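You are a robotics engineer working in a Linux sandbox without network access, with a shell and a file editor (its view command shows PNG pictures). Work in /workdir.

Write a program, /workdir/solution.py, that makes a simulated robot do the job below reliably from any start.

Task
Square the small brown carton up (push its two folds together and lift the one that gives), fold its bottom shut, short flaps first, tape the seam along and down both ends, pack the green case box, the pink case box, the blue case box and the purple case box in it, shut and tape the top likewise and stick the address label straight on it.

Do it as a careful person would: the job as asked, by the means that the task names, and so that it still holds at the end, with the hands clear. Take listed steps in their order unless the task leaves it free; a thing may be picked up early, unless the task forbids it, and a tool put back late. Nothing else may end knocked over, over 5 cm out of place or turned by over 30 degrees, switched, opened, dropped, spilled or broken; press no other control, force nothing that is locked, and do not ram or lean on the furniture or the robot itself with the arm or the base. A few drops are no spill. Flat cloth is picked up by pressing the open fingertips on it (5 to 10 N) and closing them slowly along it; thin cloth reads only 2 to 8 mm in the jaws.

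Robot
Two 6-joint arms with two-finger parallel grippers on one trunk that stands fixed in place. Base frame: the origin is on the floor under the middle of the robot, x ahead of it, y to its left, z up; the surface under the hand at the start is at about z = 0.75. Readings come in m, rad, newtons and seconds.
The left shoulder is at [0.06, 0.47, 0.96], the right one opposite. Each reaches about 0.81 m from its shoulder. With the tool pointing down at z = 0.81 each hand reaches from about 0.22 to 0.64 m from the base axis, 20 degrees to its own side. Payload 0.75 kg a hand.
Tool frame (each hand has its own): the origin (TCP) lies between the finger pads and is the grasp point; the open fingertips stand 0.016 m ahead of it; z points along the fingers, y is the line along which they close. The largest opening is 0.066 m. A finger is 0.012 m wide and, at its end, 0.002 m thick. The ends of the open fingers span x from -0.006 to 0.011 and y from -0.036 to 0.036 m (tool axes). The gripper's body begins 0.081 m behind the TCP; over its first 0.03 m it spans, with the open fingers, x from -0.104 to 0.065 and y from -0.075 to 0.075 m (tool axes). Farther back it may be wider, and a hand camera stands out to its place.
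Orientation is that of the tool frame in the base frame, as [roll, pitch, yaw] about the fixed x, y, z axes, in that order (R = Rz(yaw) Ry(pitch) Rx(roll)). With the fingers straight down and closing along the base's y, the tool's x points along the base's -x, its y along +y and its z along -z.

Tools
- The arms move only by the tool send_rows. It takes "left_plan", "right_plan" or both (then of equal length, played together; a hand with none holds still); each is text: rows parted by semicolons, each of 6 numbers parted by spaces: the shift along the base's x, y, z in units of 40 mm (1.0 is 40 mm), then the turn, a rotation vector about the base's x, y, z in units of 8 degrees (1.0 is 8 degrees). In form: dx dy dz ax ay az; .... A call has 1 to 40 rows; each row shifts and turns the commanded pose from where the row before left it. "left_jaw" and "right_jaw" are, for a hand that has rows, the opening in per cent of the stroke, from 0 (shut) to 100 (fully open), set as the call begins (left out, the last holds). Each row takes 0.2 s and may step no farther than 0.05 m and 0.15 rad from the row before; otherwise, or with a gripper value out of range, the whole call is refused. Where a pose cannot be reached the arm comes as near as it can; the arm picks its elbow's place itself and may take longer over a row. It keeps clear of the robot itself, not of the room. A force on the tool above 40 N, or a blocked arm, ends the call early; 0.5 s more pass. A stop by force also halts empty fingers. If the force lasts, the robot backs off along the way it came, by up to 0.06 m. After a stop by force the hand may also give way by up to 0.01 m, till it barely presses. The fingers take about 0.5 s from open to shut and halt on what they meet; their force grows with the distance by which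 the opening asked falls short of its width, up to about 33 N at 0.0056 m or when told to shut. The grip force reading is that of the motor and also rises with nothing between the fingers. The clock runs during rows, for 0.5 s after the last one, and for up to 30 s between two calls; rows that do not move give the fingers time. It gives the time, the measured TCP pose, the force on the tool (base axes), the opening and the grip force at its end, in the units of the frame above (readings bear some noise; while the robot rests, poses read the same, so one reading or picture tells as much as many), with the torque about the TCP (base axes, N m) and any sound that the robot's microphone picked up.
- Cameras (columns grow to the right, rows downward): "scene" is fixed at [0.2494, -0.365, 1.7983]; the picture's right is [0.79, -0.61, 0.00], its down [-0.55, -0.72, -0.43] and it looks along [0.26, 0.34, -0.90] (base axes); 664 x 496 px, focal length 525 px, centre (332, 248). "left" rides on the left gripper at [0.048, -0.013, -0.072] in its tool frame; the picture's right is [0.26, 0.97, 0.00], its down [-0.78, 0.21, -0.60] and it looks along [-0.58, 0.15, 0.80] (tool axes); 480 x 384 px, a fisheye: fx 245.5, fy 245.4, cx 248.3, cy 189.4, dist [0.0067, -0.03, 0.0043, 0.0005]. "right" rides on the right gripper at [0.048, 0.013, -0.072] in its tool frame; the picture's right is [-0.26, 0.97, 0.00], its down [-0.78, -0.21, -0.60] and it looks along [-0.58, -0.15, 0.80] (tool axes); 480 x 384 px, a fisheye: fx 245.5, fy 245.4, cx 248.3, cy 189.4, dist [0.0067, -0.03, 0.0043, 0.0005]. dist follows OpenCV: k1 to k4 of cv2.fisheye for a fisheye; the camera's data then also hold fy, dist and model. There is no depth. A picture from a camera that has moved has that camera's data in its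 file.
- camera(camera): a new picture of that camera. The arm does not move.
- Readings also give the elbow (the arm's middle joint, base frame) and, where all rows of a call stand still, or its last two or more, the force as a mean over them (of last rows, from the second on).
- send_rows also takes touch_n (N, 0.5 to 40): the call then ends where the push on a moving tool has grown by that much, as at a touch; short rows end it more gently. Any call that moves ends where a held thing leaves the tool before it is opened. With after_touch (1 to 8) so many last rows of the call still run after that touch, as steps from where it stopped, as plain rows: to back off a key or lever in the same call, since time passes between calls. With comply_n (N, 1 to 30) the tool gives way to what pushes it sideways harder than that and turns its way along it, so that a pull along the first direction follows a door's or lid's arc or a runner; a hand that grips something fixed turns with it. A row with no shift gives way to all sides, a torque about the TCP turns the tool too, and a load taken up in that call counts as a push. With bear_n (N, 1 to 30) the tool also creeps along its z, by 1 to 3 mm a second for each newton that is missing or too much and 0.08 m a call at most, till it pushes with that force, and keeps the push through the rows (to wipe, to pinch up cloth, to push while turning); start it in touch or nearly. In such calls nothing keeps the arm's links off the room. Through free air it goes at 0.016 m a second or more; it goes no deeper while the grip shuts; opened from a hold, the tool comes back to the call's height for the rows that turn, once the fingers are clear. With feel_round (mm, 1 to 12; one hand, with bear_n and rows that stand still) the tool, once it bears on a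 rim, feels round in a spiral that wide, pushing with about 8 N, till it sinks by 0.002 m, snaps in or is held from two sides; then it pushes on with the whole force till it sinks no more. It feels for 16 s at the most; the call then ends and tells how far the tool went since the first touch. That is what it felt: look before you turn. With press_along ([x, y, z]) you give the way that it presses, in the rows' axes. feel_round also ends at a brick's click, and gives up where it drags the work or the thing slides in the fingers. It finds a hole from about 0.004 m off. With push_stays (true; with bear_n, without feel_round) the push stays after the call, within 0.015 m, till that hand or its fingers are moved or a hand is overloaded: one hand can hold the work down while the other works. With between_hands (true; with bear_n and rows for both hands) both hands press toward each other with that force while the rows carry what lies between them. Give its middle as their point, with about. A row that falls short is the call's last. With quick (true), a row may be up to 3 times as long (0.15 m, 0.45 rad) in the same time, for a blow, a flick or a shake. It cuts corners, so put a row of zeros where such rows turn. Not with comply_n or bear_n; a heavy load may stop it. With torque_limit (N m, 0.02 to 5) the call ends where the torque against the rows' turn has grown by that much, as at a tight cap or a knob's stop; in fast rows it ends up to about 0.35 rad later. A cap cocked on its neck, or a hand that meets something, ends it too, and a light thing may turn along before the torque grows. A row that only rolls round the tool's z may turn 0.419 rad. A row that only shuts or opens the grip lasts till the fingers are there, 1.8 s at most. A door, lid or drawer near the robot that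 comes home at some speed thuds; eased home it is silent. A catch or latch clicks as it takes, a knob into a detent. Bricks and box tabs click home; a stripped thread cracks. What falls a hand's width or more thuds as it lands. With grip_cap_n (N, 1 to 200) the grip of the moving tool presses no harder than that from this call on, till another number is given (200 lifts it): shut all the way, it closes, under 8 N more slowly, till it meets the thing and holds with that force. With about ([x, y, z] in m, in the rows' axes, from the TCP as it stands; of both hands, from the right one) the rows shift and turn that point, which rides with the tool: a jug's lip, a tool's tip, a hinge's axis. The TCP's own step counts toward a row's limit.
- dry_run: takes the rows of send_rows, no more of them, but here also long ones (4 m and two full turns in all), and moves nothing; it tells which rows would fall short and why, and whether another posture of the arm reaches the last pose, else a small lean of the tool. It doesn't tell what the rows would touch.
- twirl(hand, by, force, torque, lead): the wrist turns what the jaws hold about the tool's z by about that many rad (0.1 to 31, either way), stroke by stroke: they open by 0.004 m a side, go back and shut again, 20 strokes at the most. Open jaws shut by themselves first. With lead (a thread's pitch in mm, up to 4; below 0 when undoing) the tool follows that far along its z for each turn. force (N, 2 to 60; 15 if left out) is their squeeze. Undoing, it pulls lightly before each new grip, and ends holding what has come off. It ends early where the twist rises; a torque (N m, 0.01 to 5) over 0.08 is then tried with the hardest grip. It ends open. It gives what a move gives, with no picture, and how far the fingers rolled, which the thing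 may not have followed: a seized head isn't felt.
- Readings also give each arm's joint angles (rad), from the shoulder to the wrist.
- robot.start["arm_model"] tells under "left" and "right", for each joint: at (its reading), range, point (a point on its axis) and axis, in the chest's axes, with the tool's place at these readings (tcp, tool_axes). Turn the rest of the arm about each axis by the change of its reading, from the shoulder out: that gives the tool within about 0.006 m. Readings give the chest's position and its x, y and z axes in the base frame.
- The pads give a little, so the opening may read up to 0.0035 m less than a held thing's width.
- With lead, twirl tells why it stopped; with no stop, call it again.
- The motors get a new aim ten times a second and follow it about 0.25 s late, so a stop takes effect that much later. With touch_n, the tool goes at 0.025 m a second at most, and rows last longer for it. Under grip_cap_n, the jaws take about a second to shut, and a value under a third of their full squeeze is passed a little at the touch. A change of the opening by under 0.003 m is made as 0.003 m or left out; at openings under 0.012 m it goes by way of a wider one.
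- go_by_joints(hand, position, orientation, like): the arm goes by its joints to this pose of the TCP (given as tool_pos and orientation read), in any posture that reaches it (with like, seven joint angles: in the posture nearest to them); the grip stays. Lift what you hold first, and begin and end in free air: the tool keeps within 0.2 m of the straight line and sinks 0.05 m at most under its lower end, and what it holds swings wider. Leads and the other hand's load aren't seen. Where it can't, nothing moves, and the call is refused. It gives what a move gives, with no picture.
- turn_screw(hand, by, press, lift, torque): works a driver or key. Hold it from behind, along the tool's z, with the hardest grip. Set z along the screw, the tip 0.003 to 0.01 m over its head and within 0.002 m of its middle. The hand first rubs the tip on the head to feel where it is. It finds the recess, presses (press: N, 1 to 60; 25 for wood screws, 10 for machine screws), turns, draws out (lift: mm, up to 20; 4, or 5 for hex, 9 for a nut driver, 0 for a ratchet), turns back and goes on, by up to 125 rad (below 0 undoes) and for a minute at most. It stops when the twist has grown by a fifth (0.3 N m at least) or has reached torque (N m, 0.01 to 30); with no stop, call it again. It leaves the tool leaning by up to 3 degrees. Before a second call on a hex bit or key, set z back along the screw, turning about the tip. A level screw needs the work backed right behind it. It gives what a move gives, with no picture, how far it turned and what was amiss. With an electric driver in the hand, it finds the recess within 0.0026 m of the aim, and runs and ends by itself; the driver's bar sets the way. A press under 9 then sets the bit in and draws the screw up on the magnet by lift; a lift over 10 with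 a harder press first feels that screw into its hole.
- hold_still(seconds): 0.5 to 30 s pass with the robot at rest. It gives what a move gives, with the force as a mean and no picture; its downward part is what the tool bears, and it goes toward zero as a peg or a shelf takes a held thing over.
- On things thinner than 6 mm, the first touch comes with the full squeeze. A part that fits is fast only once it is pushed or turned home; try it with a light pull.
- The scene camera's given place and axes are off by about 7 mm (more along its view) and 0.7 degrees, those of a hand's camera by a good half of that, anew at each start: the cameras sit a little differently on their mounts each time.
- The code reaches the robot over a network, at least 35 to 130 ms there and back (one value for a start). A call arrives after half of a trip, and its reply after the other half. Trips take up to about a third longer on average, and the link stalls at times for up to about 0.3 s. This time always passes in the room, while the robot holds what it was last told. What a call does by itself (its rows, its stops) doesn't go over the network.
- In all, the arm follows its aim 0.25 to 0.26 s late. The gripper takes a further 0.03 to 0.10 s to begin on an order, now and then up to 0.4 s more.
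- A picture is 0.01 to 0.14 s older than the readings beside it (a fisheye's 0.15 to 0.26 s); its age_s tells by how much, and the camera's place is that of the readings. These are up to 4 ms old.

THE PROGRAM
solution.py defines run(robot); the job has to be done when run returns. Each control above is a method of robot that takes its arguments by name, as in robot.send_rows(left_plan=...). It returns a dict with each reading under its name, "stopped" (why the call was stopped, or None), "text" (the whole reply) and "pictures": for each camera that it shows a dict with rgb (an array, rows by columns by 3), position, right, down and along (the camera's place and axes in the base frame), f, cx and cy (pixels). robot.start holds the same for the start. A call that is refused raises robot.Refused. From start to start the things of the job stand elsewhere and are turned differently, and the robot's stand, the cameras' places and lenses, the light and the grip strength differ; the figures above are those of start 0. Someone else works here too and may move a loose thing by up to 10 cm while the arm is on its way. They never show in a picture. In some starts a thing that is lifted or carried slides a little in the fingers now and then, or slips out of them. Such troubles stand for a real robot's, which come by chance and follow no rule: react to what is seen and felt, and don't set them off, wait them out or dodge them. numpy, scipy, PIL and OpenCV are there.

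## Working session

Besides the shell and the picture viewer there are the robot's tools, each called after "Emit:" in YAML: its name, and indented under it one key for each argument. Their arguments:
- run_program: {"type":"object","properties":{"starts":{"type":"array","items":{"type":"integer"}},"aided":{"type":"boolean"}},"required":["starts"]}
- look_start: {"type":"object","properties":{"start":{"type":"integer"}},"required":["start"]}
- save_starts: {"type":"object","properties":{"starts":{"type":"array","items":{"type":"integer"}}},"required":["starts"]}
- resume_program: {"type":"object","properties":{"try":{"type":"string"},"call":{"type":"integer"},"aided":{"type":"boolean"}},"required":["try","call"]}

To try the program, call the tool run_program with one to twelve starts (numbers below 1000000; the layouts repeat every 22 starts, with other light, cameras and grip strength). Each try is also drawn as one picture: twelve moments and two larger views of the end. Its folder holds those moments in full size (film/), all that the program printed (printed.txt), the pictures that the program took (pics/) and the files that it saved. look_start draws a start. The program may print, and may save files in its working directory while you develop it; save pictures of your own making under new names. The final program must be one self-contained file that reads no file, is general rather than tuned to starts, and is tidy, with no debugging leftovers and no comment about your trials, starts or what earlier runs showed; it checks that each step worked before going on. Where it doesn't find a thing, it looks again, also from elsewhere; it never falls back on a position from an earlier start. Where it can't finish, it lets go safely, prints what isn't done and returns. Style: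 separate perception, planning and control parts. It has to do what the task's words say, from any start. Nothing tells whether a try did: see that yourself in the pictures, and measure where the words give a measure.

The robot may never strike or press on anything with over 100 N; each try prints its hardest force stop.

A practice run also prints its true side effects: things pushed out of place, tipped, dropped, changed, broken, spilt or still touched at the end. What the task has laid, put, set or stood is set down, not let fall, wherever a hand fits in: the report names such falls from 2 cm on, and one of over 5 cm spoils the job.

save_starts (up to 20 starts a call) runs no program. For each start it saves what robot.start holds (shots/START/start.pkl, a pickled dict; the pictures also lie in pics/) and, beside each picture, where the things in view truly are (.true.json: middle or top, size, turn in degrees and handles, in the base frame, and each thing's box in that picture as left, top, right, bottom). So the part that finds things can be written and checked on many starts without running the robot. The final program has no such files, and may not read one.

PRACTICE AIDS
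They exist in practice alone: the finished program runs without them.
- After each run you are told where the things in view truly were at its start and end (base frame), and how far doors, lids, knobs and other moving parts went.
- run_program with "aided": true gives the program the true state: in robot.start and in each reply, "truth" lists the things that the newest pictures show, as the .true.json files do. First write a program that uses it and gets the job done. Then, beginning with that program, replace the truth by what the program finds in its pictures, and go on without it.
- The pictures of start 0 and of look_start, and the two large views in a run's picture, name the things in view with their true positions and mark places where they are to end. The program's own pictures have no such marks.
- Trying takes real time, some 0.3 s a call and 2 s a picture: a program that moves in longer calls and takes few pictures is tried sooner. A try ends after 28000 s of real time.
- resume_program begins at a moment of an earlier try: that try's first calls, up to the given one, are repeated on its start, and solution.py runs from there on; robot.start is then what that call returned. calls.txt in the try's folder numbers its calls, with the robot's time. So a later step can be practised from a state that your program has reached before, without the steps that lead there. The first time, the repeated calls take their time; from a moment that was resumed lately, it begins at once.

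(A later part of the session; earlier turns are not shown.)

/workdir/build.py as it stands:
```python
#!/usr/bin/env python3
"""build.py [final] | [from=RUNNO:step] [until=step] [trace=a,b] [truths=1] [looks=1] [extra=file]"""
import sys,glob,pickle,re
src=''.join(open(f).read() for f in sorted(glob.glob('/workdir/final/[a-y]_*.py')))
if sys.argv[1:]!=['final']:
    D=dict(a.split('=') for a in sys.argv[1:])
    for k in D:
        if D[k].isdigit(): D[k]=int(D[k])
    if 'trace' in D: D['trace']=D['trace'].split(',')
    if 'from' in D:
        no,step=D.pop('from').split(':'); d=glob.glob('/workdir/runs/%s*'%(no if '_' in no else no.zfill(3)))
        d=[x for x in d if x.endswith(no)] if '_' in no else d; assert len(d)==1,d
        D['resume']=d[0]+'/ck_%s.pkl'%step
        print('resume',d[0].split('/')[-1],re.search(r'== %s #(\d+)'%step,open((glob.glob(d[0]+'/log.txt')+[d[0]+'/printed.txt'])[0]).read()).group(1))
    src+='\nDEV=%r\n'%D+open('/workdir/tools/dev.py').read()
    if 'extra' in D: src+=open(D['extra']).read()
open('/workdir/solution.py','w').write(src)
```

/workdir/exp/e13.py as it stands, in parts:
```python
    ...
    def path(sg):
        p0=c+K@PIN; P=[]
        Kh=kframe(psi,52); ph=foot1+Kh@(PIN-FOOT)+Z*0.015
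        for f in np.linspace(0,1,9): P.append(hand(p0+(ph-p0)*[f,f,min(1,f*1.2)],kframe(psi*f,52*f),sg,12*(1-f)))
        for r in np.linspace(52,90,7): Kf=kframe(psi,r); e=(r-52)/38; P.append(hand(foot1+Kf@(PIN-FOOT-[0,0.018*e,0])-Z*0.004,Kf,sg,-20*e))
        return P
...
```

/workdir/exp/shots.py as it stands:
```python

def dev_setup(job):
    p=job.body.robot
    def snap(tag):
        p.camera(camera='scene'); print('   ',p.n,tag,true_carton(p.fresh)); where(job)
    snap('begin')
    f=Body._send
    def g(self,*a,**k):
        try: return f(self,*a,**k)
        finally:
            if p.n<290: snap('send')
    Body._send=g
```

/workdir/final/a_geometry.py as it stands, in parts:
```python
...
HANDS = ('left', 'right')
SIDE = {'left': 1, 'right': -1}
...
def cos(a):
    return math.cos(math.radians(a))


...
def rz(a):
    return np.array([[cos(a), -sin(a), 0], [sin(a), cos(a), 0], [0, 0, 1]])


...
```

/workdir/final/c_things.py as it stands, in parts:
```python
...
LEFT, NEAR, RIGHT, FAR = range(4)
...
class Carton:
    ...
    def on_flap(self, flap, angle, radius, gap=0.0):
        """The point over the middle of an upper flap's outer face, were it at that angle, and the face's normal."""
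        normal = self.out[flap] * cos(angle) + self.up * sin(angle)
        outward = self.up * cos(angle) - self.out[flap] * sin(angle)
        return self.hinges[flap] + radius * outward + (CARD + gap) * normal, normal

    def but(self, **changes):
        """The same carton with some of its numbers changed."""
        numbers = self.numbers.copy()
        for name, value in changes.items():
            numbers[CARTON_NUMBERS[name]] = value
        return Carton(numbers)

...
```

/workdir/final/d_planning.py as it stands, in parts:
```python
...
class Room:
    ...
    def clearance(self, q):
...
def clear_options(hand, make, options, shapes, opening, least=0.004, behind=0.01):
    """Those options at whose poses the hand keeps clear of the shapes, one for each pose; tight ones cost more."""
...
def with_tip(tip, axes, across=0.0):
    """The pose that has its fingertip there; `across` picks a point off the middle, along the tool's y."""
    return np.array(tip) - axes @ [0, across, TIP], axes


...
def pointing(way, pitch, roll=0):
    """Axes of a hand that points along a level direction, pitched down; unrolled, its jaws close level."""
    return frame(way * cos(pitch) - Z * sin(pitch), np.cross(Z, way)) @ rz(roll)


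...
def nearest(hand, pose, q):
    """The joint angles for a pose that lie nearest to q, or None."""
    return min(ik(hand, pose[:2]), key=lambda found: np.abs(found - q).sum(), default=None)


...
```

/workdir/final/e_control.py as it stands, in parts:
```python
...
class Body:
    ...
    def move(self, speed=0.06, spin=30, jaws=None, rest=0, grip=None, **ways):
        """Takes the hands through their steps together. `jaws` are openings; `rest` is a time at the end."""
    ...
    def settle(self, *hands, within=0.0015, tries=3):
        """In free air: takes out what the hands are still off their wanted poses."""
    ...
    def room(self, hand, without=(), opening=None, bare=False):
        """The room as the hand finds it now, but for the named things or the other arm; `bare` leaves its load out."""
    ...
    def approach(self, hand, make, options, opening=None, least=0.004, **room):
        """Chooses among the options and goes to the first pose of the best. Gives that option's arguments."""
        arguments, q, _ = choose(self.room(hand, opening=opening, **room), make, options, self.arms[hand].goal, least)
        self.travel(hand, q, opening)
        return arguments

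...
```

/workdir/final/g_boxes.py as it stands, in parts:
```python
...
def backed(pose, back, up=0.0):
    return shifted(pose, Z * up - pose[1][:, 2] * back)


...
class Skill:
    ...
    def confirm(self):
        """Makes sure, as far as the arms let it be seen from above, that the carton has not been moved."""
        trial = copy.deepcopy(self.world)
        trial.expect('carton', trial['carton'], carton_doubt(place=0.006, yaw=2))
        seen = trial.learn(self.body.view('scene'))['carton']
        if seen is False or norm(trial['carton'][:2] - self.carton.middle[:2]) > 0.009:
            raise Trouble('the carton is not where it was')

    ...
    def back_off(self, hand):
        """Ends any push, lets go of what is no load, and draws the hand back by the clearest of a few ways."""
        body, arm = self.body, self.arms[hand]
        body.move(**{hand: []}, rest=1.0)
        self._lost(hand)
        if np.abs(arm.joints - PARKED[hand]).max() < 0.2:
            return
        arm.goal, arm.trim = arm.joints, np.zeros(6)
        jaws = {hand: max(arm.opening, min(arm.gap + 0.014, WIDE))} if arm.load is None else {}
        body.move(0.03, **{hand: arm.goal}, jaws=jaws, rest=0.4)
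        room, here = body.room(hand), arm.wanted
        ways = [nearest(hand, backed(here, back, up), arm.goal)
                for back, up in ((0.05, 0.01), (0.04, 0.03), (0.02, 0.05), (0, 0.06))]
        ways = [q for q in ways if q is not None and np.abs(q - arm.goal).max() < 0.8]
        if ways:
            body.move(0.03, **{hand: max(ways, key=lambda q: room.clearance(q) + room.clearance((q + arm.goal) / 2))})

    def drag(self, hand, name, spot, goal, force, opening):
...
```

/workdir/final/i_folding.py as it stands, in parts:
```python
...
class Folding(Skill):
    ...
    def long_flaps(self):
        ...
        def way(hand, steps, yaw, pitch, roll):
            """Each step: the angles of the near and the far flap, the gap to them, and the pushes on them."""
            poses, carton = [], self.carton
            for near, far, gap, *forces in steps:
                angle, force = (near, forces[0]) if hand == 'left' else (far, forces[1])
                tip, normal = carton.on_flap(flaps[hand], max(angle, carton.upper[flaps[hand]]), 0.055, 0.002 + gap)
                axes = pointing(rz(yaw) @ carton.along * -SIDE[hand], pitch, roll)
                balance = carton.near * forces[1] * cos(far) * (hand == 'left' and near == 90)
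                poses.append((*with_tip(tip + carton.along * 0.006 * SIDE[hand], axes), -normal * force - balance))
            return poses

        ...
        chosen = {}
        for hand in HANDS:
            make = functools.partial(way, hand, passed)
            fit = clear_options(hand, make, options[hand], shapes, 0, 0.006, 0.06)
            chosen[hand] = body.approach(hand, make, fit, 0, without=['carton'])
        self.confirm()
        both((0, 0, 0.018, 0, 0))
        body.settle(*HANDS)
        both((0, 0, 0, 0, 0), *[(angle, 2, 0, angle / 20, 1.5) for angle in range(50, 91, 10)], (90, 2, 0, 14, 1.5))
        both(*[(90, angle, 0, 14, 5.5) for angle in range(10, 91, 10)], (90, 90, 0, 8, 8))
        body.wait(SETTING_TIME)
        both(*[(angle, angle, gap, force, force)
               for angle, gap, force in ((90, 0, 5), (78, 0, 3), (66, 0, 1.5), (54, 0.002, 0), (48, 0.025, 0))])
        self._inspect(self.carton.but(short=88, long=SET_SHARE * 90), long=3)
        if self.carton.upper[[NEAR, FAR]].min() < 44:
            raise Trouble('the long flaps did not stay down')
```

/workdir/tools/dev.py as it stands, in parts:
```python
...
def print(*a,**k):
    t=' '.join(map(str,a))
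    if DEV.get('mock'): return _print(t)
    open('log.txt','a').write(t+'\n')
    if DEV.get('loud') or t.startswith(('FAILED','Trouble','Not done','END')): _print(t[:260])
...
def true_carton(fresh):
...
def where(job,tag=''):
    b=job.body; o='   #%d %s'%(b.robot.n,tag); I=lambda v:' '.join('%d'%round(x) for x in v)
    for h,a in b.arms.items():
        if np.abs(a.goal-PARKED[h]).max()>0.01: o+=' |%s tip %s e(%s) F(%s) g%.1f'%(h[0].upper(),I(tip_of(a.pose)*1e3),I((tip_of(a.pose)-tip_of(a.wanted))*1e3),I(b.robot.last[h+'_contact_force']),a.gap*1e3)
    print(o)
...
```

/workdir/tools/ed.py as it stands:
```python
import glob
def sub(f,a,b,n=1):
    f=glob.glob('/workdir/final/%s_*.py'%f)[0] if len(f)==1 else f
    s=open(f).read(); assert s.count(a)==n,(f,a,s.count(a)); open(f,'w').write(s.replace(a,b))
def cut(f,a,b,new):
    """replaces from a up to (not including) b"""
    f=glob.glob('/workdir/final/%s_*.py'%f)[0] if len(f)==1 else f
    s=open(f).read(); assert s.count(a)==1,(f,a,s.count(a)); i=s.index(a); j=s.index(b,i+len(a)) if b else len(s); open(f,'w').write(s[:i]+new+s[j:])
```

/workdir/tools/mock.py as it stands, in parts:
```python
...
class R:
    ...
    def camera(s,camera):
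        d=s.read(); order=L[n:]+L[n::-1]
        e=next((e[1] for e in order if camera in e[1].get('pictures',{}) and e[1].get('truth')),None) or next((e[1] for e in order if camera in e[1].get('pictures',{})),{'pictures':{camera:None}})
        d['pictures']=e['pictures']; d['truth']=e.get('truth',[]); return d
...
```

```bash
cd /workdir && cat > exp/lf_body.py <<'EOF'

def long_flaps_x(self,speed=0.04,rfar=0.055,rnear=0.055,press=14,push=5.5,bal=1.0,split=None):
    body, before, flaps = self.body, self.carton, {'left': NEAR, 'right': FAR}
    p=body.robot
    def snap(tag):
        p.camera(camera='scene'); print('   ',p.n,tag,true_carton(p.fresh)); where(JOB)
    def way(hand, steps, yaw, pitch, roll):
        poses, carton = [], self.carton
        for near, far, gap, *forces in steps:
            angle, force = (near, forces[0]) if hand == 'left' else (far, forces[1])
            tip, normal = carton.on_flap(flaps[hand], max(angle, carton.upper[flaps[hand]]), rnear if hand=='left' else rfar, 0.002 + gap)
            axes = pointing(rz(yaw) @ carton.along * -SIDE[hand], pitch, roll)
            balance = bal*carton.near * forces[1] * cos(far) * (hand == 'left' and near == 90)
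            poses.append((*with_tip(tip + carton.along * 0.006 * SIDE[hand], axes), -normal * force - balance))
        return poses
    def both(*steps,speed=0.04):
        body.move(speed, **{hand: way(hand, steps, *chosen[hand]) for hand in HANDS})
    options = {'left': [(0, yaw, pitch, roll) for yaw in (30, 45) for pitch in (42, 50) for roll in (70, -70)],
               'right': [(0, 20, 42, 0), (0.3, 20, 46, 0), (1.5, 10, 50, 50), (2.5, 0, 50, 50)]}
    stages = ((0, 0, 0.03), (0, 0, 0), (90, 0, 0), (90, 25, 0), (90, 50, 0), (90, 90, 0), (50, 50, 0.02))
    passed = [(*stage, 0, 0) for stage in stages]
    shapes = [before.but(long=np.maximum(step[:2], before.upper[[NEAR, FAR]])).shape for step in passed]
    chosen = {}
    for hand in HANDS:
        make = functools.partial(way, hand, passed)
        fit = clear_options(hand, make, options[hand], shapes, 0, 0.006, 0.06)
        chosen[hand] = body.approach(hand, make, fit, 0, without=['carton'])
    print('   chosen',chosen)
    self.confirm()
    both((0, 0, 0.018, 0, 0))
    body.settle(*HANDS)
    both((0, 0, 0, 0, 0), *[(angle, 2, 0, angle / 20, 1.5) for angle in range(50, 91, 10)], (90, 2, 0, press, 1.5))
    snap('near shut')
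    steps=[(90, angle, 0, press, push) for angle in range(10, 91, 10)]+[(90, 90, 0, 8, 8)]
    cuts=[0,*(split or []),10]
    for a,b in zip(cuts,cuts[1:]):
        both(*steps[a:b],speed=speed); snap('far %d'%steps[b-1][1])
    raise _End
def dev_setup(job):
    global JOB; JOB=job
def dev_bottom_long(job): long_flaps_x(job.folding,**P)
dev_top_long=dev_bottom_long
EOF
cat > exp/lf.sh <<'EOF'
#!/bin/bash
# lf.sh FROM 'dict'
cd /workdir; (cat exp/lf_body.py; echo "P=dict($2)") > exp/lf.py; ./build.py from=$1 loud=1 extra=exp/lf.py
EOF
chmod +x exp/lf.sh; exp/lf.sh 141_start121:bottom_fork "split=[3,5]"
```

```text
resume 141_start121 251
```

Emit:
resume_program:
  try: "141_start121"
  call: 251
  aided: true

```text
start 121: the program ran to its end; ended at 501 s after 15 calls; force stops 0; side effects: order carton back bottom is still touched; order carton front bottom is still touched; picture: runs/144_start121/film.png
truly, at the start (base frame, m): small brown carton middle [0.437, -0.079, 0.752], turned -72.0 degrees; green case box middle [0.424, 0.128, 0.769], turned 76.0 degrees; small brown carton inside top [0.394, -0.092, 0.838], turned -72.0 degrees; pink case box middle [0.428, 0.249, 0.769], turned 7.0 degrees; blue case box middle [0.56, 0.272, 0.769], turned -70.0 degrees; purple case box middle [0.692, -0.267, 0.769], turned 123.0 degrees; address label middle [0.609, 0.129, 0.825], turned -113.0 degrees; small brown carton left bottom flap middle [0.341, -0.072, 0.759], turned to 0.0 degrees (shut 90.0, open 0.0); small brown carton front bottom flap middle [0.348, -0.107, 0.752], turned to 0.0 degrees (shut 90.0, open 0.0); small brown carton left wall middle [0.426, -0.045, 0.759], turned to 2.0 degrees (shut 90.0, open 0.0); small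 brown carton back bottom flap middle [0.399, -0.269, 0.762], turned to 0.0 degrees (shut 90.0, open 0.0); small brown carton left top flap middle [0.512, -0.018, 0.759], turned to 0.0 degrees (shut 90.0, open 0.0); small brown carton front top flap middle [0.526, -0.05, 0.752], turned to 0.0 degrees (shut 90.0, open 0.0); small brown carton back wall middle [0.488, -0.241, 0.762], turned to 178.0 degrees (shut 90.0, open 0.0); label feeder middle [0.633, 0.119, 0.787], turned -113.0 degrees; small brown carton back top flap middle [0.578, -0.212, 0.762], turned to 0.0 degrees (shut 90.0, open 0.0)
truly, at the end (base frame, m): small brown carton middle [0.319, -0.1, 0.886], turned -95.0 degrees; green case box middle [0.541, 0.563, 0.769], turned -169.0 degrees; small brown carton inside top [0.405, -0.107, 0.931], turned -95.0 degrees; pink case box middle [0.47, 0.441, 0.769], turned -4.0 degrees; blue case box middle [0.401, 0.561, 0.769], turned 15.0 degrees; purple case box middle [0.331, 0.443, 0.769], turned -6.0 degrees; address label middle [0.609, 0.129, 0.825], turned -113.0 degrees; small brown carton front bottom flap middle [0.362, -0.103, 0.937], turned to 90.3 degrees (shut 90.0, open 0.0); small brown carton back bottom flap middle [0.449, -0.111, 0.937], turned to 90.3 degrees (shut 90.0, open 0.0); small brown carton left bottom flap middle [0.412, -0.029, 0.933], turned to 90.0 degrees (shut 90.0, open 0.0); small brown carton right bottom flap middle [0.399, -0.186, 0.933], turned to 90.0 degrees (shut 90.0, open 0.0); small brown carton back wall middle [0.492, -0.115, 0.886], turned to 90.2 degrees (shut 90.0, open 0.0); small brown carton left wall middle [0.416, 0.014, 0.886], turned to 89.8 degrees (shut 90.0, open 0.0); small brown carton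 right wall middle [0.395, -0.229, 0.886], turned to 89.8 degrees (shut 90.0, open 0.0); small brown carton front top flap middle [0.321, -0.1, 0.793], turned to 2.6 degrees (shut 90.0, open 0.0); small brown carton left top flap middle [0.416, 0.014, 0.797], turned to 0.3 degrees (shut 90.0, open 0.0)
truly, parts that move: small brown carton left bottom flap turns from 90 (shut) to 0 (open) degrees: 0 at the start, 0 to 90 on the way, 90 at the end; small brown carton front bottom flap turns from 90 (shut) to 0 (open) degrees: 0 at the start, 0 to 90.3 on the way, 90.3 at the end; small brown carton left wall turns from 90 (shut) to 0 (open) degrees: 2 at the start, 2 to 89.9 on the way, 89.8 at the end; small brown carton back bottom flap turns from 90 (shut) to 0 (open) degrees: 0 at the start, 0 to 90.3 on the way, 90.3 at the end; small brown carton left top flap turns from 90 (shut) to 0 (open) degrees: 0 at the start, 0 to 0.3 on the way, 0.3 at the end; small brown carton front top flap turns from 90 (shut) to 0 (open) degrees: 0 at the start, 0 to 2.7 on the way, 2.6 at the end; small brown carton back wall turns from 90 (shut) to 0 (open) degrees: 178 at the start, 90.1 to 178 on the way, 90.2 at the end; small brown carton back top flap turns from 90 (shut) to 0 (open) degrees: 0 at the start, 0 to 1.1 on the way, 1.1 at the end
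   chosen {'left': [45, 42, 70], 'right': [20, 42, 0]}
    260 near shut [ 409 -107  886] yaw -4.7 t [-0.  0. -1.] th [89.9] bot 90 90 90 6 top 0 0 ? ?
   #260  |L tip 380 -102 939 e(0 -1 -2) F(-2 0 18) g0.0 |R tip 497 -126 989 e(0 -2 -2) F(14 3 0) g0.0
    262 far 30 [ 406 -107  886] yaw -4.9 t [-0.  0. -1.] th [89.9] bot 90 90 90 22 top 0 2 ? ?
   #262  |L tip 381 -102 939 e(1 -1 -3) F(-6 0 18) g0.0 |R tip 476 -124 986 e(5 -3 -1) F(21 5 2) g0.0
    264 far 50 [ 405 -107  886] yaw -4.9 t [-0.  0. -1.] th [89.8] bot 90 90 90 43 top 0 3 ? ?
   #264  |L tip 380 -102 938 e(0 -1 -3) F(-6 4 20) g0.0 |R tip 461 -123 978 e(6 -3 2) F(19 5 5) g0.0
    266 far 90 [ 405 -107  886] yaw -4.9 t [-0.  0. -1.] th [89.8] bot 90 90 90 90 top 0 3 ? ?
   #266  |L tip 379 -102 938 e(0 -1 -3) F(0 0 1) g0.0 |R tip 439 -118 947 e(0 1 5) F(-2 -1 16) g0.0
```

```bash
cd /workdir && exp/lf.sh 141_start121:bottom_fork "split=[]"
```

```text
resume 141_start121 251
```

Emit:
resume_program:
  try: "141_start121"
  call: 251
  aided: true

```text
start 121: the program ran to its end; ended at 611 s after 71 calls; force stops 1, the hardest at 42 N; side effects: order carton back bottom is still touched; order carton front bottom is still touched; picture: runs/145_start121/film.png
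truly, at the start (base frame, m): small brown carton middle [0.437, -0.079, 0.752], turned -72.0 degrees; green case box middle [0.424, 0.128, 0.769], turned 76.0 degrees; small brown carton inside top [0.394, -0.092, 0.838], turned -72.0 degrees; pink case box middle [0.428, 0.249, 0.769], turned 7.0 degrees; blue case box middle [0.56, 0.272, 0.769], turned -70.0 degrees; purple case box middle [0.692, -0.267, 0.769], turned 123.0 degrees; address label middle [0.609, 0.129, 0.825], turned -113.0 degrees; small brown carton left bottom flap middle [0.341, -0.072, 0.759], turned to 0.0 degrees (shut 90.0, open 0.0); small brown carton front bottom flap middle [0.348, -0.107, 0.752], turned to 0.0 degrees (shut 90.0, open 0.0); small brown carton left wall middle [0.426, -0.045, 0.759], turned to 2.0 degrees (shut 90.0, open 0.0); small brown carton back bottom flap middle [0.399, -0.269, 0.762], turned to 0.0 degrees (shut 90.0, open 0.0); small brown carton left top flap middle [0.512, -0.018, 0.759], turned to 0.0 degrees (shut 90.0, open 0.0); small brown carton front top flap middle [0.526, -0.05, 0.752], turned to 0.0 degrees (shut 90.0, open 0.0); small brown carton back wall middle [0.488, -0.241, 0.762], turned to 178.0 degrees (shut 90.0, open 0.0); label feeder middle [0.633, 0.119, 0.787], turned -113.0 degrees; small brown carton back top flap middle [0.578, -0.212, 0.762], turned to 0.0 degrees (shut 90.0, open 0.0)
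truly, at the end (base frame, m): small brown carton middle [0.322, -0.096, 0.886], turned -95.0 degrees; green case box middle [0.541, 0.563, 0.769], turned -169.0 degrees; small brown carton inside top [0.408, -0.104, 0.931], turned -95.0 degrees; pink case box middle [0.47, 0.441, 0.769], turned -4.0 degrees; blue case box middle [0.401, 0.561, 0.769], turned 15.0 degrees; purple case box middle [0.331, 0.443, 0.769], turned -6.0 degrees; address label middle [0.609, 0.129, 0.825], turned -113.0 degrees; small brown carton front bottom flap middle [0.365, -0.1, 0.937], turned to 90.3 degrees (shut 90.0, open 0.0); small brown carton back bottom flap middle [0.451, -0.114, 0.937], turned to 90.3 degrees (shut 90.0, open 0.0); small brown carton right bottom flap middle [0.402, -0.186, 0.933], turned to 90.0 degrees (shut 90.0, open 0.0); small brown carton left bottom flap middle [0.414, -0.029, 0.933], turned to 90.0 degrees (shut 90.0, open 0.0); small brown carton back wall middle [0.494, -0.118, 0.886], turned to 92.0 degrees (shut 90.0, open 0.0); small brown carton left wall middle [0.419, 0.014, 0.886], turned to 88.0 degrees (shut 90.0, open 0.0); small brown carton right wall middle [0.397, -0.228, 0.886], turned to 88.0 degrees (shut 90.0, open 0.0); small brown carton front top flap middle [0.322, -0.096, 0.793], turned to 0.7 degrees (shut 90.0, open 0.0); small brown carton left top flap middle [0.419, 0.014, 0.797], turned to 0.3 degrees (shut 90.0, open 0.0)
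truly, parts that move: small brown carton left bottom flap turns from 90 (shut) to 0 (open) degrees: 0 at the start, 0 to 90 on the way, 90 at the end; small brown carton front bottom flap turns from 90 (shut) to 0 (open) degrees: 0 at the start, 0 to 90.3 on the way, 90.3 at the end; small brown carton left wall turns from 90 (shut) to 0 (open) degrees: 2 at the start, 2 to 92.1 on the way, 88 at the end; small brown carton back bottom flap turns from 90 (shut) to 0 (open) degrees: 0 at the start, 0 to 90.3 on the way, 90.3 at the end; small brown carton left top flap turns from 90 (shut) to 0 (open) degrees: 0 at the start, 0 to 0.3 on the way, 0.3 at the end; small brown carton front top flap turns from 90 (shut) to 0 (open) degrees: 0 at the start, 0 to 8 on the way, 0.7 at the end; small brown carton back wall turns from 90 (shut) to 0 (open) degrees: 178 at the start, 87.9 to 178 on the way, 92 at the end; small brown carton back top flap turns from 90 (shut) to 0 (open) degrees: 0 at the start, -2.8 to 1.1 on the way, 0 at the end
   chosen {'left': [45, 42, 70], 'right': [20, 42, 0]}
    258 near shut [ 409 -108  886] yaw -5.1 t [-0.  0. -1.] th [90.6] bot 90 90 90 6 top 0 0 ? ?
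   #258  |L tip 381 -102 939 e(1 -2 -3) F(-2 -4 19) g0.0 |R tip 496 -124 992 e(-1 0 1) F(16 5 0) g0.0
  #259 STOP stopped in row 19 (right hand): the force on the tool passed its limit at 42 N (the readin
   at #259 _send:1319 < move:1347 < both:3101 < long_flaps_x:3121
   #259  |L tip 381 -100 933 e(0 0 0) F(1 -3 2) g0.0 |R tip 450 -122 973 e(0 0 0) F(-1 -1 2) g0.0
    est [ 409 -110  886] yaw -4.4 roll 0 sh -0.4 up [87 35 86  0]
    tru [ 374 -105  886] yaw -6.7 t [ 0.  0. -1.] th [90.7] bot 90 90 90 20 top 0 8 ? ?
Trouble at "bottom long": stopped in row 19 (right hand): the force on the tool passed its limit at 42 N (the readings are from after the stop); the commanded pose is now the measured one
== bottom_long #260 t497
    est [360 -99 886] yaw -6.4 roll 0 sh -1.3 up [88 51 86  5]
    tru front [0.276, -0.084, 0.886] yaw -6.0 tilt 90 th [88.4] bot ? ? 86 ? top ? ? ? ?
== recover #281 t540
    est [ 409 -110  886] yaw -5.3 roll 0 sh -1.6 up [89 52 86  7]
    tru [ 410 -108  886] yaw -5.1 t [ 0. -0. -1.] th [88.0] bot 89 51 86 7 top 0 ? -0 ?
== slide_to_bottom_long #311 t591
   chosen {'left': [45, 42, 70], 'right': [20, 42, 0]}
    320 near shut [ 408 -107  886] yaw -5.4 t [-0.  0. -1.] th [88.0] bot 90 90 90 9 top 0 0 ? ?
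   #320  |L tip 379 -99 939 e(-1 0 -3) F(-1 -2 18) g0.0 |R tip 491 -125 992 e(0 1 0) F(12 3 -1) g0.0
    322 far 90 [ 408 -107  886] yaw -5.2 t [-0.  0. -1.] th [88.0] bot 90 90 90 90 top 0 1 ? ?
   #322  |L tip 379 -99 939 e(-1 0 -2) F(0 -1 3) g0.0 |R tip 439 -119 947 e(2 2 6) F(-1 0 14) g0.0
```

```bash
cd /workdir && exp/lf.sh 141_start121:bottom_fork "speed=0.02"
```

```text
resume 141_start121 251
```

Emit:
resume_program:
  try: "141_start121"
  call: 251
  aided: true

```text
start 121: the program ran to its end; ended at 616 s after 72 calls; force stops 1, the hardest at 41 N; side effects: order carton back bottom is still touched; order carton front bottom is still touched; picture: runs/146_start121/film.png
truly, at the start (base frame, m): small brown carton middle [0.437, -0.079, 0.752], turned -72.0 degrees; green case box middle [0.424, 0.128, 0.769], turned 76.0 degrees; small brown carton inside top [0.394, -0.092, 0.838], turned -72.0 degrees; pink case box middle [0.428, 0.249, 0.769], turned 7.0 degrees; blue case box middle [0.56, 0.272, 0.769], turned -70.0 degrees; purple case box middle [0.692, -0.267, 0.769], turned 123.0 degrees; address label middle [0.609, 0.129, 0.825], turned -113.0 degrees; small brown carton left bottom flap middle [0.341, -0.072, 0.759], turned to 0.0 degrees (shut 90.0, open 0.0); small brown carton front bottom flap middle [0.348, -0.107, 0.752], turned to 0.0 degrees (shut 90.0, open 0.0); small brown carton left wall middle [0.426, -0.045, 0.759], turned to 2.0 degrees (shut 90.0, open 0.0); small brown carton back bottom flap middle [0.399, -0.269, 0.762], turned to 0.0 degrees (shut 90.0, open 0.0); small brown carton left top flap middle [0.512, -0.018, 0.759], turned to 0.0 degrees (shut 90.0, open 0.0);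 small brown carton front top flap middle [0.526, -0.05, 0.752], turned to 0.0 degrees (shut 90.0, open 0.0); small brown carton back wall middle [0.488, -0.241, 0.762], turned to 178.0 degrees (shut 90.0, open 0.0); label feeder middle [0.633, 0.119, 0.787], turned -113.0 degrees; small brown carton back top flap middle [0.578, -0.212, 0.762], turned to 0.0 degrees (shut 90.0, open 0.0)
truly, at the end (base frame, m): small brown carton middle [0.316, -0.097, 0.886], turned -95.0 degrees; green case box middle [0.541, 0.563, 0.769], turned -169.0 degrees; small brown carton inside top [0.403, -0.105, 0.931], turned -95.0 degrees; pink case box middle [0.47, 0.441, 0.769], turned -4.0 degrees; blue case box middle [0.401, 0.561, 0.769], turned 15.0 degrees; purple case box middle [0.331, 0.443, 0.769], turned -6.0 degrees; address label middle [0.609, 0.129, 0.825], turned -113.0 degrees; small brown carton front bottom flap middle [0.359, -0.101, 0.937], turned to 89.8 degrees (shut 90.0, open 0.0); small brown carton back bottom flap middle [0.446, -0.115, 0.937], turned to 90.3 degrees (shut 90.0, open 0.0); small brown carton left bottom flap middle [0.408, -0.029, 0.933], turned to 90.0 degrees (shut 90.0, open 0.0); small brown carton right bottom flap middle [0.397, -0.186, 0.933], turned to 90.0 degrees (shut 90.0, open 0.0); small brown carton back wall middle [0.489, -0.119, 0.886], turned to 92.0 degrees (shut 90.0, open 0.0); small brown carton left wall middle [0.414, 0.014, 0.886], turned to 88.0 degrees (shut 90.0, open 0.0); small brown carton right wall middle [0.391, -0.229, 0.886], turned to 88.0 degrees (shut 90.0, open 0.0); small brown carton front top flap middle [0.319, -0.097, 0.793], turned to 4.2 degrees (shut 90.0, open 0.0); small brown carton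 left top flap middle [0.414, 0.013, 0.796], turned to 0.3 degrees (shut 90.0, open 0.0)
truly, parts that move: small brown carton left bottom flap turns from 90 (shut) to 0 (open) degrees: 0 at the start, 0 to 90 on the way, 90 at the end; small brown carton front bottom flap turns from 90 (shut) to 0 (open) degrees: 0 at the start, 0 to 90.3 on the way, 89.8 at the end; small brown carton left wall turns from 90 (shut) to 0 (open) degrees: 2 at the start, 2 to 91.6 on the way, 88 at the end; small brown carton back bottom flap turns from 90 (shut) to 0 (open) degrees: 0 at the start, 0 to 90.3 on the way, 90.3 at the end; small brown carton left top flap turns from 90 (shut) to 0 (open) degrees: 0 at the start, 0 to 0.4 on the way, 0.3 at the end; small brown carton front top flap turns from 90 (shut) to 0 (open) degrees: 0 at the start, -0.9 to 8.6 on the way, 4.2 at the end; small brown carton back wall turns from 90 (shut) to 0 (open) degrees: 178 at the start, 88.4 to 178 on the way, 92 at the end; small brown carton back top flap turns from 90 (shut) to 0 (open) degrees: 0 at the start, -3.2 to 3.7 on the way, -2.6 at the end
   chosen {'left': [45, 42, 70], 'right': [20, 42, 0]}
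    260 near shut [ 408 -107  886] yaw -5.2 t [-0.  0. -1.] th [90.1] bot 90 90 90 6 top 0 0 ? ?
   #260  |L tip 381 -102 939 e(1 -1 -3) F(-1 -3 22) g0.0 |R tip 495 -124 992 e(-2 -1 0) F(16 5 0) g0.0
  #261 STOP stopped in row 28 (right hand): the force on the tool passed its limit at 41 N (the readin
   at #261 _send:1319 < move:1347 < both:3101 < long_flaps_x:3121
   #261  |L tip 380 -102 934 e(0 0 0) F(1 -3 3) g0.0 |R tip 449 -122 975 e(0 0 0) F(-3 -2 1) g0.0
    est [ 409 -110  886] yaw -4.4 roll 0 sh -0.4 up [87 35 86  0]
    tru [ 372 -103  886] yaw -7.4 t [ 0.  0. -1.] th [90.5] bot 90 90 90 18 top 0 9 ? ?
Trouble at "bottom long": stopped in row 28 (right hand): the force on the tool passed its limit at 41 N (the readings are from after the stop); the commanded pose is now the measured one
== bottom_long #262 t501
    est [ 354 -109  886] yaw -3.9 roll 0 sh 0.5 up [86 50 86  5]
    tru front [0.27, -0.1, 0.882] yaw -4.0 tilt 88 th [90.3] bot ? 52 88 ? top ? ? ? ?
== recover #283 t544
    est [ 409 -112  886] yaw -5.4 roll 0 sh -1.6 up [87 52 86  5]
    tru [ 410 -108  887] yaw -5.1 t [-0.  0. -1.] th [88.0] bot 89 52 86 5 top 0 ? -0 ?
== slide_to_bottom_long #312 t595
   chosen {'left': [45, 42, 70], 'right': [20, 42, 0]}
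    321 near shut [ 408 -108  886] yaw -5.2 t [-0.  0. -1.] th [88.0] bot 90 90 90 8 top 0 0 ? ?
   #321  |L tip 380 -101 940 e(0 0 -2) F(-1 -3 20) g0.0 |R tip 493 -127 986 e(-1 1 -5) F(14 3 -1) g0.0
    323 far 90 [ 402 -107  886] yaw -5.4 t [-0.  0. -1.] th [88.0] bot 90 90 90 90 top 0 4 ? ?
   #323  |L tip 378 -102 940 e(-2 -1 -1) F(-2 6 0) g0.0 |R tip 439 -119 946 e(1 4 5) F(-2 -1 18) g0.0
```

```bash
cd /workdir && sed -i 's/^def dev_bottom_long(job): .*/def dev_bottom_long(job):\n    try: long_flaps_x(job.folding,**P)\n    except Trouble as e: job.body.robot.camera(camera="scene"); print("FAILED",e,true_carton(job.body.robot.fresh)); raise _End/' exp/lf_body.py && exp/lf.sh 141_start121:bottom_fork "rfar=0.067"
```

```text
resume 141_start121 251
```

Emit:
resume_program:
  try: "141_start121"
  call: 251
  aided: true

```text
start 121: the program ran to its end; ended at 498 s after 9 calls; force stops 0; side effects: order carton back bottom is still touched; order carton front bottom is still touched; picture: runs/147_start121/film.png
truly, at the start (base frame, m): small brown carton middle [0.437, -0.079, 0.752], turned -72.0 degrees; green case box middle [0.424, 0.128, 0.769], turned 76.0 degrees; small brown carton inside top [0.394, -0.092, 0.838], turned -72.0 degrees; pink case box middle [0.428, 0.249, 0.769], turned 7.0 degrees; blue case box middle [0.56, 0.272, 0.769], turned -70.0 degrees; purple case box middle [0.692, -0.267, 0.769], turned 123.0 degrees; address label middle [0.609, 0.129, 0.825], turned -113.0 degrees; small brown carton left bottom flap middle [0.341, -0.072, 0.759], turned to 0.0 degrees (shut 90.0, open 0.0); small brown carton front bottom flap middle [0.348, -0.107, 0.752], turned to 0.0 degrees (shut 90.0, open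 0.0); small brown carton left wall middle [0.426, -0.045, 0.759], turned to 2.0 degrees (shut 90.0, open 0.0); small brown carton back bottom flap middle [0.399, -0.269, 0.762], turned to 0.0 degrees (shut 90.0, open 0.0); small brown carton left top flap middle [0.512, -0.018, 0.759], turned to 0.0 degrees (shut 90.0, open 0.0); small brown carton front top flap middle [0.526, -0.05, 0.752], turned to 0.0 degrees (shut 90.0, open 0.0); small brown carton back wall middle [0.488, -0.241, 0.762], turned to 178.0 degrees (shut 90.0, open 0.0); label feeder middle [0.633, 0.119, 0.787], turned -113.0 degrees; small brown carton back top flap middle [0.578, -0.212, 0.762], turned to 0.0 degrees (shut 90.0, open 0.0)
truly, at the end (base frame, m): small brown carton middle [0.318, -0.101, 0.886], turned -95.0 degrees; green case box middle [0.541, 0.563, 0.769], turned -169.0 degrees; small brown carton inside top [0.405, -0.108, 0.931], turned -95.0 degrees; pink case box middle [0.47, 0.441, 0.769], turned -4.0 degrees; blue case box middle [0.401, 0.561, 0.769], turned 15.0 degrees; purple case box middle [0.331, 0.443, 0.769], turned -6.0 degrees; address label middle [0.609, 0.129, 0.825], turned -113.0 degrees; small brown carton front bottom flap middle [0.361, -0.104, 0.937], turned to 90.3 degrees (shut 90.0, open 0.0); small brown carton back bottom flap middle [0.449, -0.111, 0.937], turned to 90.3 degrees (shut 90.0, open 0.0); small brown carton right bottom flap middle [0.398, -0.186, 0.933], turned to 90.0 degrees (shut 90.0, open 0.0); small brown carton left bottom flap middle [0.412, -0.029, 0.933], turned to 90.0 degrees (shut 90.0, open 0.0); small brown carton back wall middle [0.492, -0.114, 0.886], turned to 89.8 degrees (shut 90.0, open 0.0); small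 brown carton left wall middle [0.415, 0.014, 0.886], turned to 90.2 degrees (shut 90.0, open 0.0); small brown carton right wall middle [0.395, -0.229, 0.886], turned to 90.2 degrees (shut 90.0, open 0.0); small brown carton front top flap middle [0.322, -0.101, 0.793], turned to 4.4 degrees (shut 90.0, open 0.0); small brown carton left top flap middle [0.415, 0.014, 0.796], turned to 0.3 degrees (shut 90.0, open 0.0)
truly, parts that move: small brown carton left bottom flap turns from 90 (shut) to 0 (open) degrees: 0 at the start, 0 to 90 on the way, 90 at the end; small brown carton front bottom flap turns from 90 (shut) to 0 (open) degrees: 0 at the start, 0 to 90.3 on the way, 90.3 at the end; small brown carton left wall turns from 90 (shut) to 0 (open) degrees: 2 at the start, 2 to 90.2 on the way, 90.2 at the end; small brown carton back bottom flap turns from 90 (shut) to 0 (open) degrees: 0 at the start, 0 to 90.3 on the way, 90.3 at the end; small brown carton left top flap turns from 90 (shut) to 0 (open) degrees: 0 at the start, 0 to 0.3 on the way, 0.3 at the end; small brown carton front top flap turns from 90 (shut) to 0 (open) degrees: 0 at the start, 0 to 4.8 on the way, 4.4 at the end; small brown carton back wall turns from 90 (shut) to 0 (open) degrees: 178 at the start, 89.8 to 178 on the way, 89.8 at the end; small brown carton back top flap turns from 90 (shut) to 0 (open) degrees: 0 at the start, -3.8 to 1.1 on the way, -3.8 at the end
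   chosen {'left': [45, 42, 70], 'right': [20, 42, 0]}
    258 near shut [ 411 -108  886] yaw -4.6 t [-0.  0. -1.] th [90.2] bot 90 90 90 6 top 0 0 ? ?
   #258  |L tip 381 -102 940 e(2 -2 -2) F(0 -5 22) g0.0 |R tip 496 -124 1004 e(0 -1 1) F(14 2 0) g0.0
    260 far 90 [ 404 -107  886] yaw -4.7 t [-0.  0. -1.] th [90.2] bot 90 90 90 90 top 0 4 ? ?
   #260  |L tip 381 -102 939 e(1 -1 -2) F(0 4 0) g0.0 |R tip 426 -115 946 e(-1 3 5) F(2 0 16) g0.0
```

```bash
cd /workdir && exp/lf.sh 141_start121:bottom_fork "press=19"
```

```text
resume 141_start121 251
```

Emit:
resume_program:
  try: "141_start121"
  call: 251
  aided: true

```text
start 121: the program ran to its end; ended at 498 s after 9 calls; force stops 0; side effects: order carton back bottom is still touched; order carton front bottom is still touched; picture: runs/148_start121/film.png
truly, at the start (base frame, m): small brown carton middle [0.437, -0.079, 0.752], turned -72.0 degrees; green case box middle [0.424, 0.128, 0.769], turned 76.0 degrees; small brown carton inside top [0.394, -0.092, 0.838], turned -72.0 degrees; pink case box middle [0.428, 0.249, 0.769], turned 7.0 degrees; blue case box middle [0.56, 0.272, 0.769], turned -70.0 degrees; purple case box middle [0.692, -0.267, 0.769], turned 123.0 degrees; address label middle [0.609, 0.129, 0.825], turned -113.0 degrees; small brown carton left bottom flap middle [0.341, -0.072, 0.759], turned to 0.0 degrees (shut 90.0, open 0.0); small brown carton front bottom flap middle [0.348, -0.107, 0.752], turned to 0.0 degrees (shut 90.0, open 0.0); small brown carton left wall middle [0.426, -0.045, 0.759], turned to 2.0 degrees (shut 90.0, open 0.0); small brown carton back bottom flap middle [0.399, -0.269, 0.762], turned to 0.0 degrees (shut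 90.0, open 0.0); small brown carton left top flap middle [0.512, -0.018, 0.759], turned to 0.0 degrees (shut 90.0, open 0.0); small brown carton front top flap middle [0.526, -0.05, 0.752], turned to 0.0 degrees (shut 90.0, open 0.0); small brown carton back wall middle [0.488, -0.241, 0.762], turned to 178.0 degrees (shut 90.0, open 0.0); label feeder middle [0.633, 0.119, 0.787], turned -113.0 degrees; small brown carton back top flap middle [0.578, -0.212, 0.762], turned to 0.0 degrees (shut 90.0, open 0.0)
truly, at the end (base frame, m): small brown carton middle [0.322, -0.101, 0.886], turned -95.0 degrees; green case box middle [0.541, 0.563, 0.769], turned -169.0 degrees; small brown carton inside top [0.408, -0.109, 0.931], turned -95.0 degrees; pink case box middle [0.47, 0.441, 0.769], turned -4.0 degrees; blue case box middle [0.401, 0.561, 0.769], turned 15.0 degrees; purple case box middle [0.331, 0.443, 0.769], turned -6.0 degrees; address label middle [0.609, 0.129, 0.825], turned -113.0 degrees; small brown carton front bottom flap middle [0.365, -0.105, 0.937], turned to 90.3 degrees (shut 90.0, open 0.0); small brown carton back bottom flap middle [0.452, -0.112, 0.937], turned to 90.3 degrees (shut 90.0, open 0.0); small brown carton right bottom flap middle [0.401, -0.187, 0.933], turned to 90.0 degrees (shut 90.0, open 0.0); small brown carton left bottom flap middle [0.415, -0.03, 0.933], turned to 90.1 degrees (shut 90.0, open 0.0); small brown carton back wall middle [0.495, -0.115, 0.886], turned to 89.8 degrees (shut 90.0, open 0.0); small brown carton left wall middle [0.419, 0.013, 0.886], turned to 90.2 degrees (shut 90.0, open 0.0); small brown carton right wall middle [0.398, -0.23, 0.886], turned to 90.2 degrees (shut 90.0, open 0.0);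 small brown carton front top flap middle [0.323, -0.101, 0.793], turned to 1.2 degrees (shut 90.0, open 0.0); small brown carton left top flap middle [0.419, 0.013, 0.797], turned to 0.3 degrees (shut 90.0, open 0.0)
truly, parts that move: small brown carton left bottom flap turns from 90 (shut) to 0 (open) degrees: 0 at the start, 0 to 90.1 on the way, 90.1 at the end; small brown carton front bottom flap turns from 90 (shut) to 0 (open) degrees: 0 at the start, 0 to 90.3 on the way, 90.3 at the end; small brown carton left wall turns from 90 (shut) to 0 (open) degrees: 2 at the start, 2 to 90.2 on the way, 90.2 at the end; small brown carton back bottom flap turns from 90 (shut) to 0 (open) degrees: 0 at the start, 0 to 90.3 on the way, 90.3 at the end; small brown carton left top flap turns from 90 (shut) to 0 (open) degrees: 0 at the start, 0 to 0.3 on the way, 0.3 at the end; small brown carton front top flap turns from 90 (shut) to 0 (open) degrees: 0 at the start, 0 to 1.2 on the way, 1.2 at the end; small brown carton back wall turns from 90 (shut) to 0 (open) degrees: 178 at the start, 89.8 to 178 on the way, 89.8 at the end; small brown carton back top flap turns from 90 (shut) to 0 (open) degrees: 0 at the start, 0 to 1.1 on the way, 0.5 at the end
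   chosen {'left': [45, 42, 70], 'right': [20, 42, 0]}
    258 near shut [ 409 -108  886] yaw -5.2 t [-0.  0. -1.] th [90.2] bot 90 90 90 6 top 0 0 ? ?
   #258  |L tip 380 -103 938 e(0 -2 -3) F(1 -8 27) g0.0 |R tip 496 -124 993 e(-1 -1 2) F(16 4 0) g0.0
    260 far 90 [ 408 -108  886] yaw -4.9 t [-0.  0. -1.] th [90.2] bot 90 90 90 90 top 0 1 ? ?
   #260  |L tip 379 -103 940 e(0 -2 -2) F(0 1 1) g0.0 |R tip 438 -116 947 e(-1 3 5) F(3 2 17) g0.0
```

```bash
cd /workdir && exp/lf.sh 141_start121:bottom_fork "press=19,rfar=0.067,rnear=0.062,bal=1.3"
```

```text
resume 141_start121 251
```

Emit:
resume_program:
  try: "141_start121"
  call: 251
  aided: true

```text
start 121: the program ran to its end; ended at 500 s after 11 calls; force stops 0; side effects: order carton back bottom is still touched; order carton front bottom is still touched; picture: runs/149_start121/film.png
truly, at the start (base frame, m): small brown carton middle [0.437, -0.079, 0.752], turned -72.0 degrees; green case box middle [0.424, 0.128, 0.769], turned 76.0 degrees; small brown carton inside top [0.394, -0.092, 0.838], turned -72.0 degrees; pink case box middle [0.428, 0.249, 0.769], turned 7.0 degrees; blue case box middle [0.56, 0.272, 0.769], turned -70.0 degrees; purple case box middle [0.692, -0.267, 0.769], turned 123.0 degrees; address label middle [0.609, 0.129, 0.825], turned -113.0 degrees; small brown carton left bottom flap middle [0.341, -0.072, 0.759], turned to 0.0 degrees (shut 90.0, open 0.0); small brown carton front bottom flap middle [0.348, -0.107, 0.752], turned to 0.0 degrees (shut 90.0, open 0.0); small brown carton left wall middle [0.426, -0.045, 0.759], turned to 2.0 degrees (shut 90.0, open 0.0); small brown carton back bottom flap middle [0.399, -0.269,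 0.762], turned to 0.0 degrees (shut 90.0, open 0.0); small brown carton left top flap middle [0.512, -0.018, 0.759], turned to 0.0 degrees (shut 90.0, open 0.0); small brown carton front top flap middle [0.526, -0.05, 0.752], turned to 0.0 degrees (shut 90.0, open 0.0); small brown carton back wall middle [0.488, -0.241, 0.762], turned to 178.0 degrees (shut 90.0, open 0.0); label feeder middle [0.633, 0.119, 0.787], turned -113.0 degrees; small brown carton back top flap middle [0.578, -0.212, 0.762], turned to 0.0 degrees (shut 90.0, open 0.0)
truly, at the end (base frame, m): small brown carton middle [0.322, -0.101, 0.886], turned -95.0 degrees; green case box middle [0.541, 0.563, 0.769], turned -169.0 degrees; small brown carton inside top [0.409, -0.108, 0.931], turned -95.0 degrees; pink case box middle [0.47, 0.441, 0.769], turned -4.0 degrees; blue case box middle [0.401, 0.561, 0.769], turned 15.0 degrees; purple case box middle [0.331, 0.443, 0.769], turned -6.0 degrees; address label middle [0.609, 0.129, 0.825], turned -113.0 degrees; small brown carton front bottom flap middle [0.366, -0.104, 0.937], turned to 90.3 degrees (shut 90.0, open 0.0); small brown carton back bottom flap middle [0.453, -0.111, 0.937], turned to 90.3 degrees (shut 90.0, open 0.0); small brown carton right bottom flap middle [0.403, -0.186, 0.932], turned to 91.1 degrees (shut 90.0, open 0.0); small brown carton left bottom flap middle [0.415, -0.029, 0.932], turned to 91.0 degrees (shut 90.0, open 0.0); small brown carton back wall middle [0.496, -0.115, 0.886], turned to 90.1 degrees (shut 90.0, open 0.0); small brown carton left wall middle [0.419, 0.014, 0.886], turned to 89.9 degrees (shut 90.0, open 0.0); small brown carton right wall middle [0.4, -0.229, 0.886], turned to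 89.9 degrees (shut 90.0, open 0.0); small brown carton front top flap middle [0.324, -0.101, 0.793], turned to 1.7 degrees (shut 90.0, open 0.0); small brown carton left top flap middle [0.419, 0.014, 0.797], turned to 0.3 degrees (shut 90.0, open 0.0)
truly, parts that move: small brown carton left bottom flap turns from 90 (shut) to 0 (open) degrees: 0 at the start, 0 to 91 on the way, 91 at the end; small brown carton front bottom flap turns from 90 (shut) to 0 (open) degrees: 0 at the start, 0 to 90.3 on the way, 90.3 at the end; small brown carton left wall turns from 90 (shut) to 0 (open) degrees: 2 at the start, 2 to 89.9 on the way, 89.9 at the end; small brown carton back bottom flap turns from 90 (shut) to 0 (open) degrees: 0 at the start, 0 to 90.3 on the way, 90.3 at the end; small brown carton left top flap turns from 90 (shut) to 0 (open) degrees: 0 at the start, 0 to 0.3 on the way, 0.3 at the end; small brown carton front top flap turns from 90 (shut) to 0 (open) degrees: 0 at the start, 0 to 1.7 on the way, 1.7 at the end; small brown carton back wall turns from 90 (shut) to 0 (open) degrees: 178 at the start, 90.1 to 178 on the way, 90.1 at the end; small brown carton back top flap turns from 90 (shut) to 0 (open) degrees: 0 at the start, 0 to 1.1 on the way, 0.1 at the end
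   chosen {'left': [45, 42, 70], 'right': [20, 42, 0]}
    260 near shut [ 411 -107  886] yaw -4.6 t [-0.  0. -1.] th [89.9] bot 90 90 90 5 top 0 0 ? ?
   #260  |L tip 388 -102 938 e(1 -1 -4) F(-3 4 20) g0.0 |R tip 497 -124 1003 e(0 -1 0) F(9 2 -1) g0.0
    262 far 90 [ 409 -107  886] yaw -4.6 t [-0.  0. -1.] th [89.9] bot 91 90 91 90 top 0 2 ? ?
   #262  |L tip 387 -103 939 e(0 -2 -3) F(3 -6 3) g0.0 |R tip 428 -115 947 e(2 3 5) F(2 1 16) g0.0
```

```bash
cd /workdir && python3 - <<'EOF'
import sys; sys.path.insert(0,'tools')
from ed import *
sub('i',"max(angle, carton.upper[flaps[hand]]), 0.055, 0.002 + gap)","max(angle, carton.upper[flaps[hand]]), 0.06, 0.002 + gap)")
sub('i',"""        both((0, 0, 0, 0, 0), *[(angle, 2, 0, angle / 20, 1.5) for angle in range(50, 91, 10)], (90, 2, 0, 14, 1.5))
        both(*[(90, angle, 0, 14, 5.5) for angle in range(10, 91, 10)], (90, 90, 0, 8, 8))""",
"""        both((0, 0, 0, 0, 0), *[(angle, 2, 0, angle / 20, 1.5) for angle in range(50, 91, 10)], (90, 2, 0, 18, 1.5))
        both(*[(90, angle, 0, 18, 5.5) for angle in range(10, 91, 10)], (90, 90, 0, 8, 8))""")
sub('g',"""        ways = [nearest(hand, backed(here, back, up), arm.goal)
                for back, up in ((0.05, 0.01), (0.04, 0.03), (0.02, 0.05), (0, 0.06))]
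        ways = [q for q in ways if q is not None and np.abs(q - arm.goal).max() < 0.8]
        if ways:
            body.move(0.03, **{hand: max(ways, key=lambda q: room.clearance(q) + room.clearance((q + arm.goal) / 2))})
""","""        ways = [(nearest(hand, backed(here, back, up), arm.goal), up * (arm.load is None))
                for back, up in ((0.07, 0), (0.05, 0.01), (0.04, 0.03), (0.02, 0.05), (0, 0.06))]
        ways = [(room.clearance(q) + room.clearance((q + arm.goal) / 2) - sweep, q)
                for q, sweep in ways if q is not None and np.abs(q - arm.goal).max() < 0.8]
        if ways:
            body.move(0.03, **{hand: max(ways, key=lambda way: way[0])[1]})
""")
sub('g','''        """Ends any push, lets go of what is no load, and draws the hand back by the clearest of a few ways."""''',
'''        """Ends any push, lets go of what is no load, and draws the hand back by the clearest of a few ways.
        Empty fingers rather go back along their length, for so they hook nothing."""''')
EOF
./build.py from=141_start121:bottom_long until=recover loud=1 extra=exp/shots.py
```

```text
resume 141_start121 259
```

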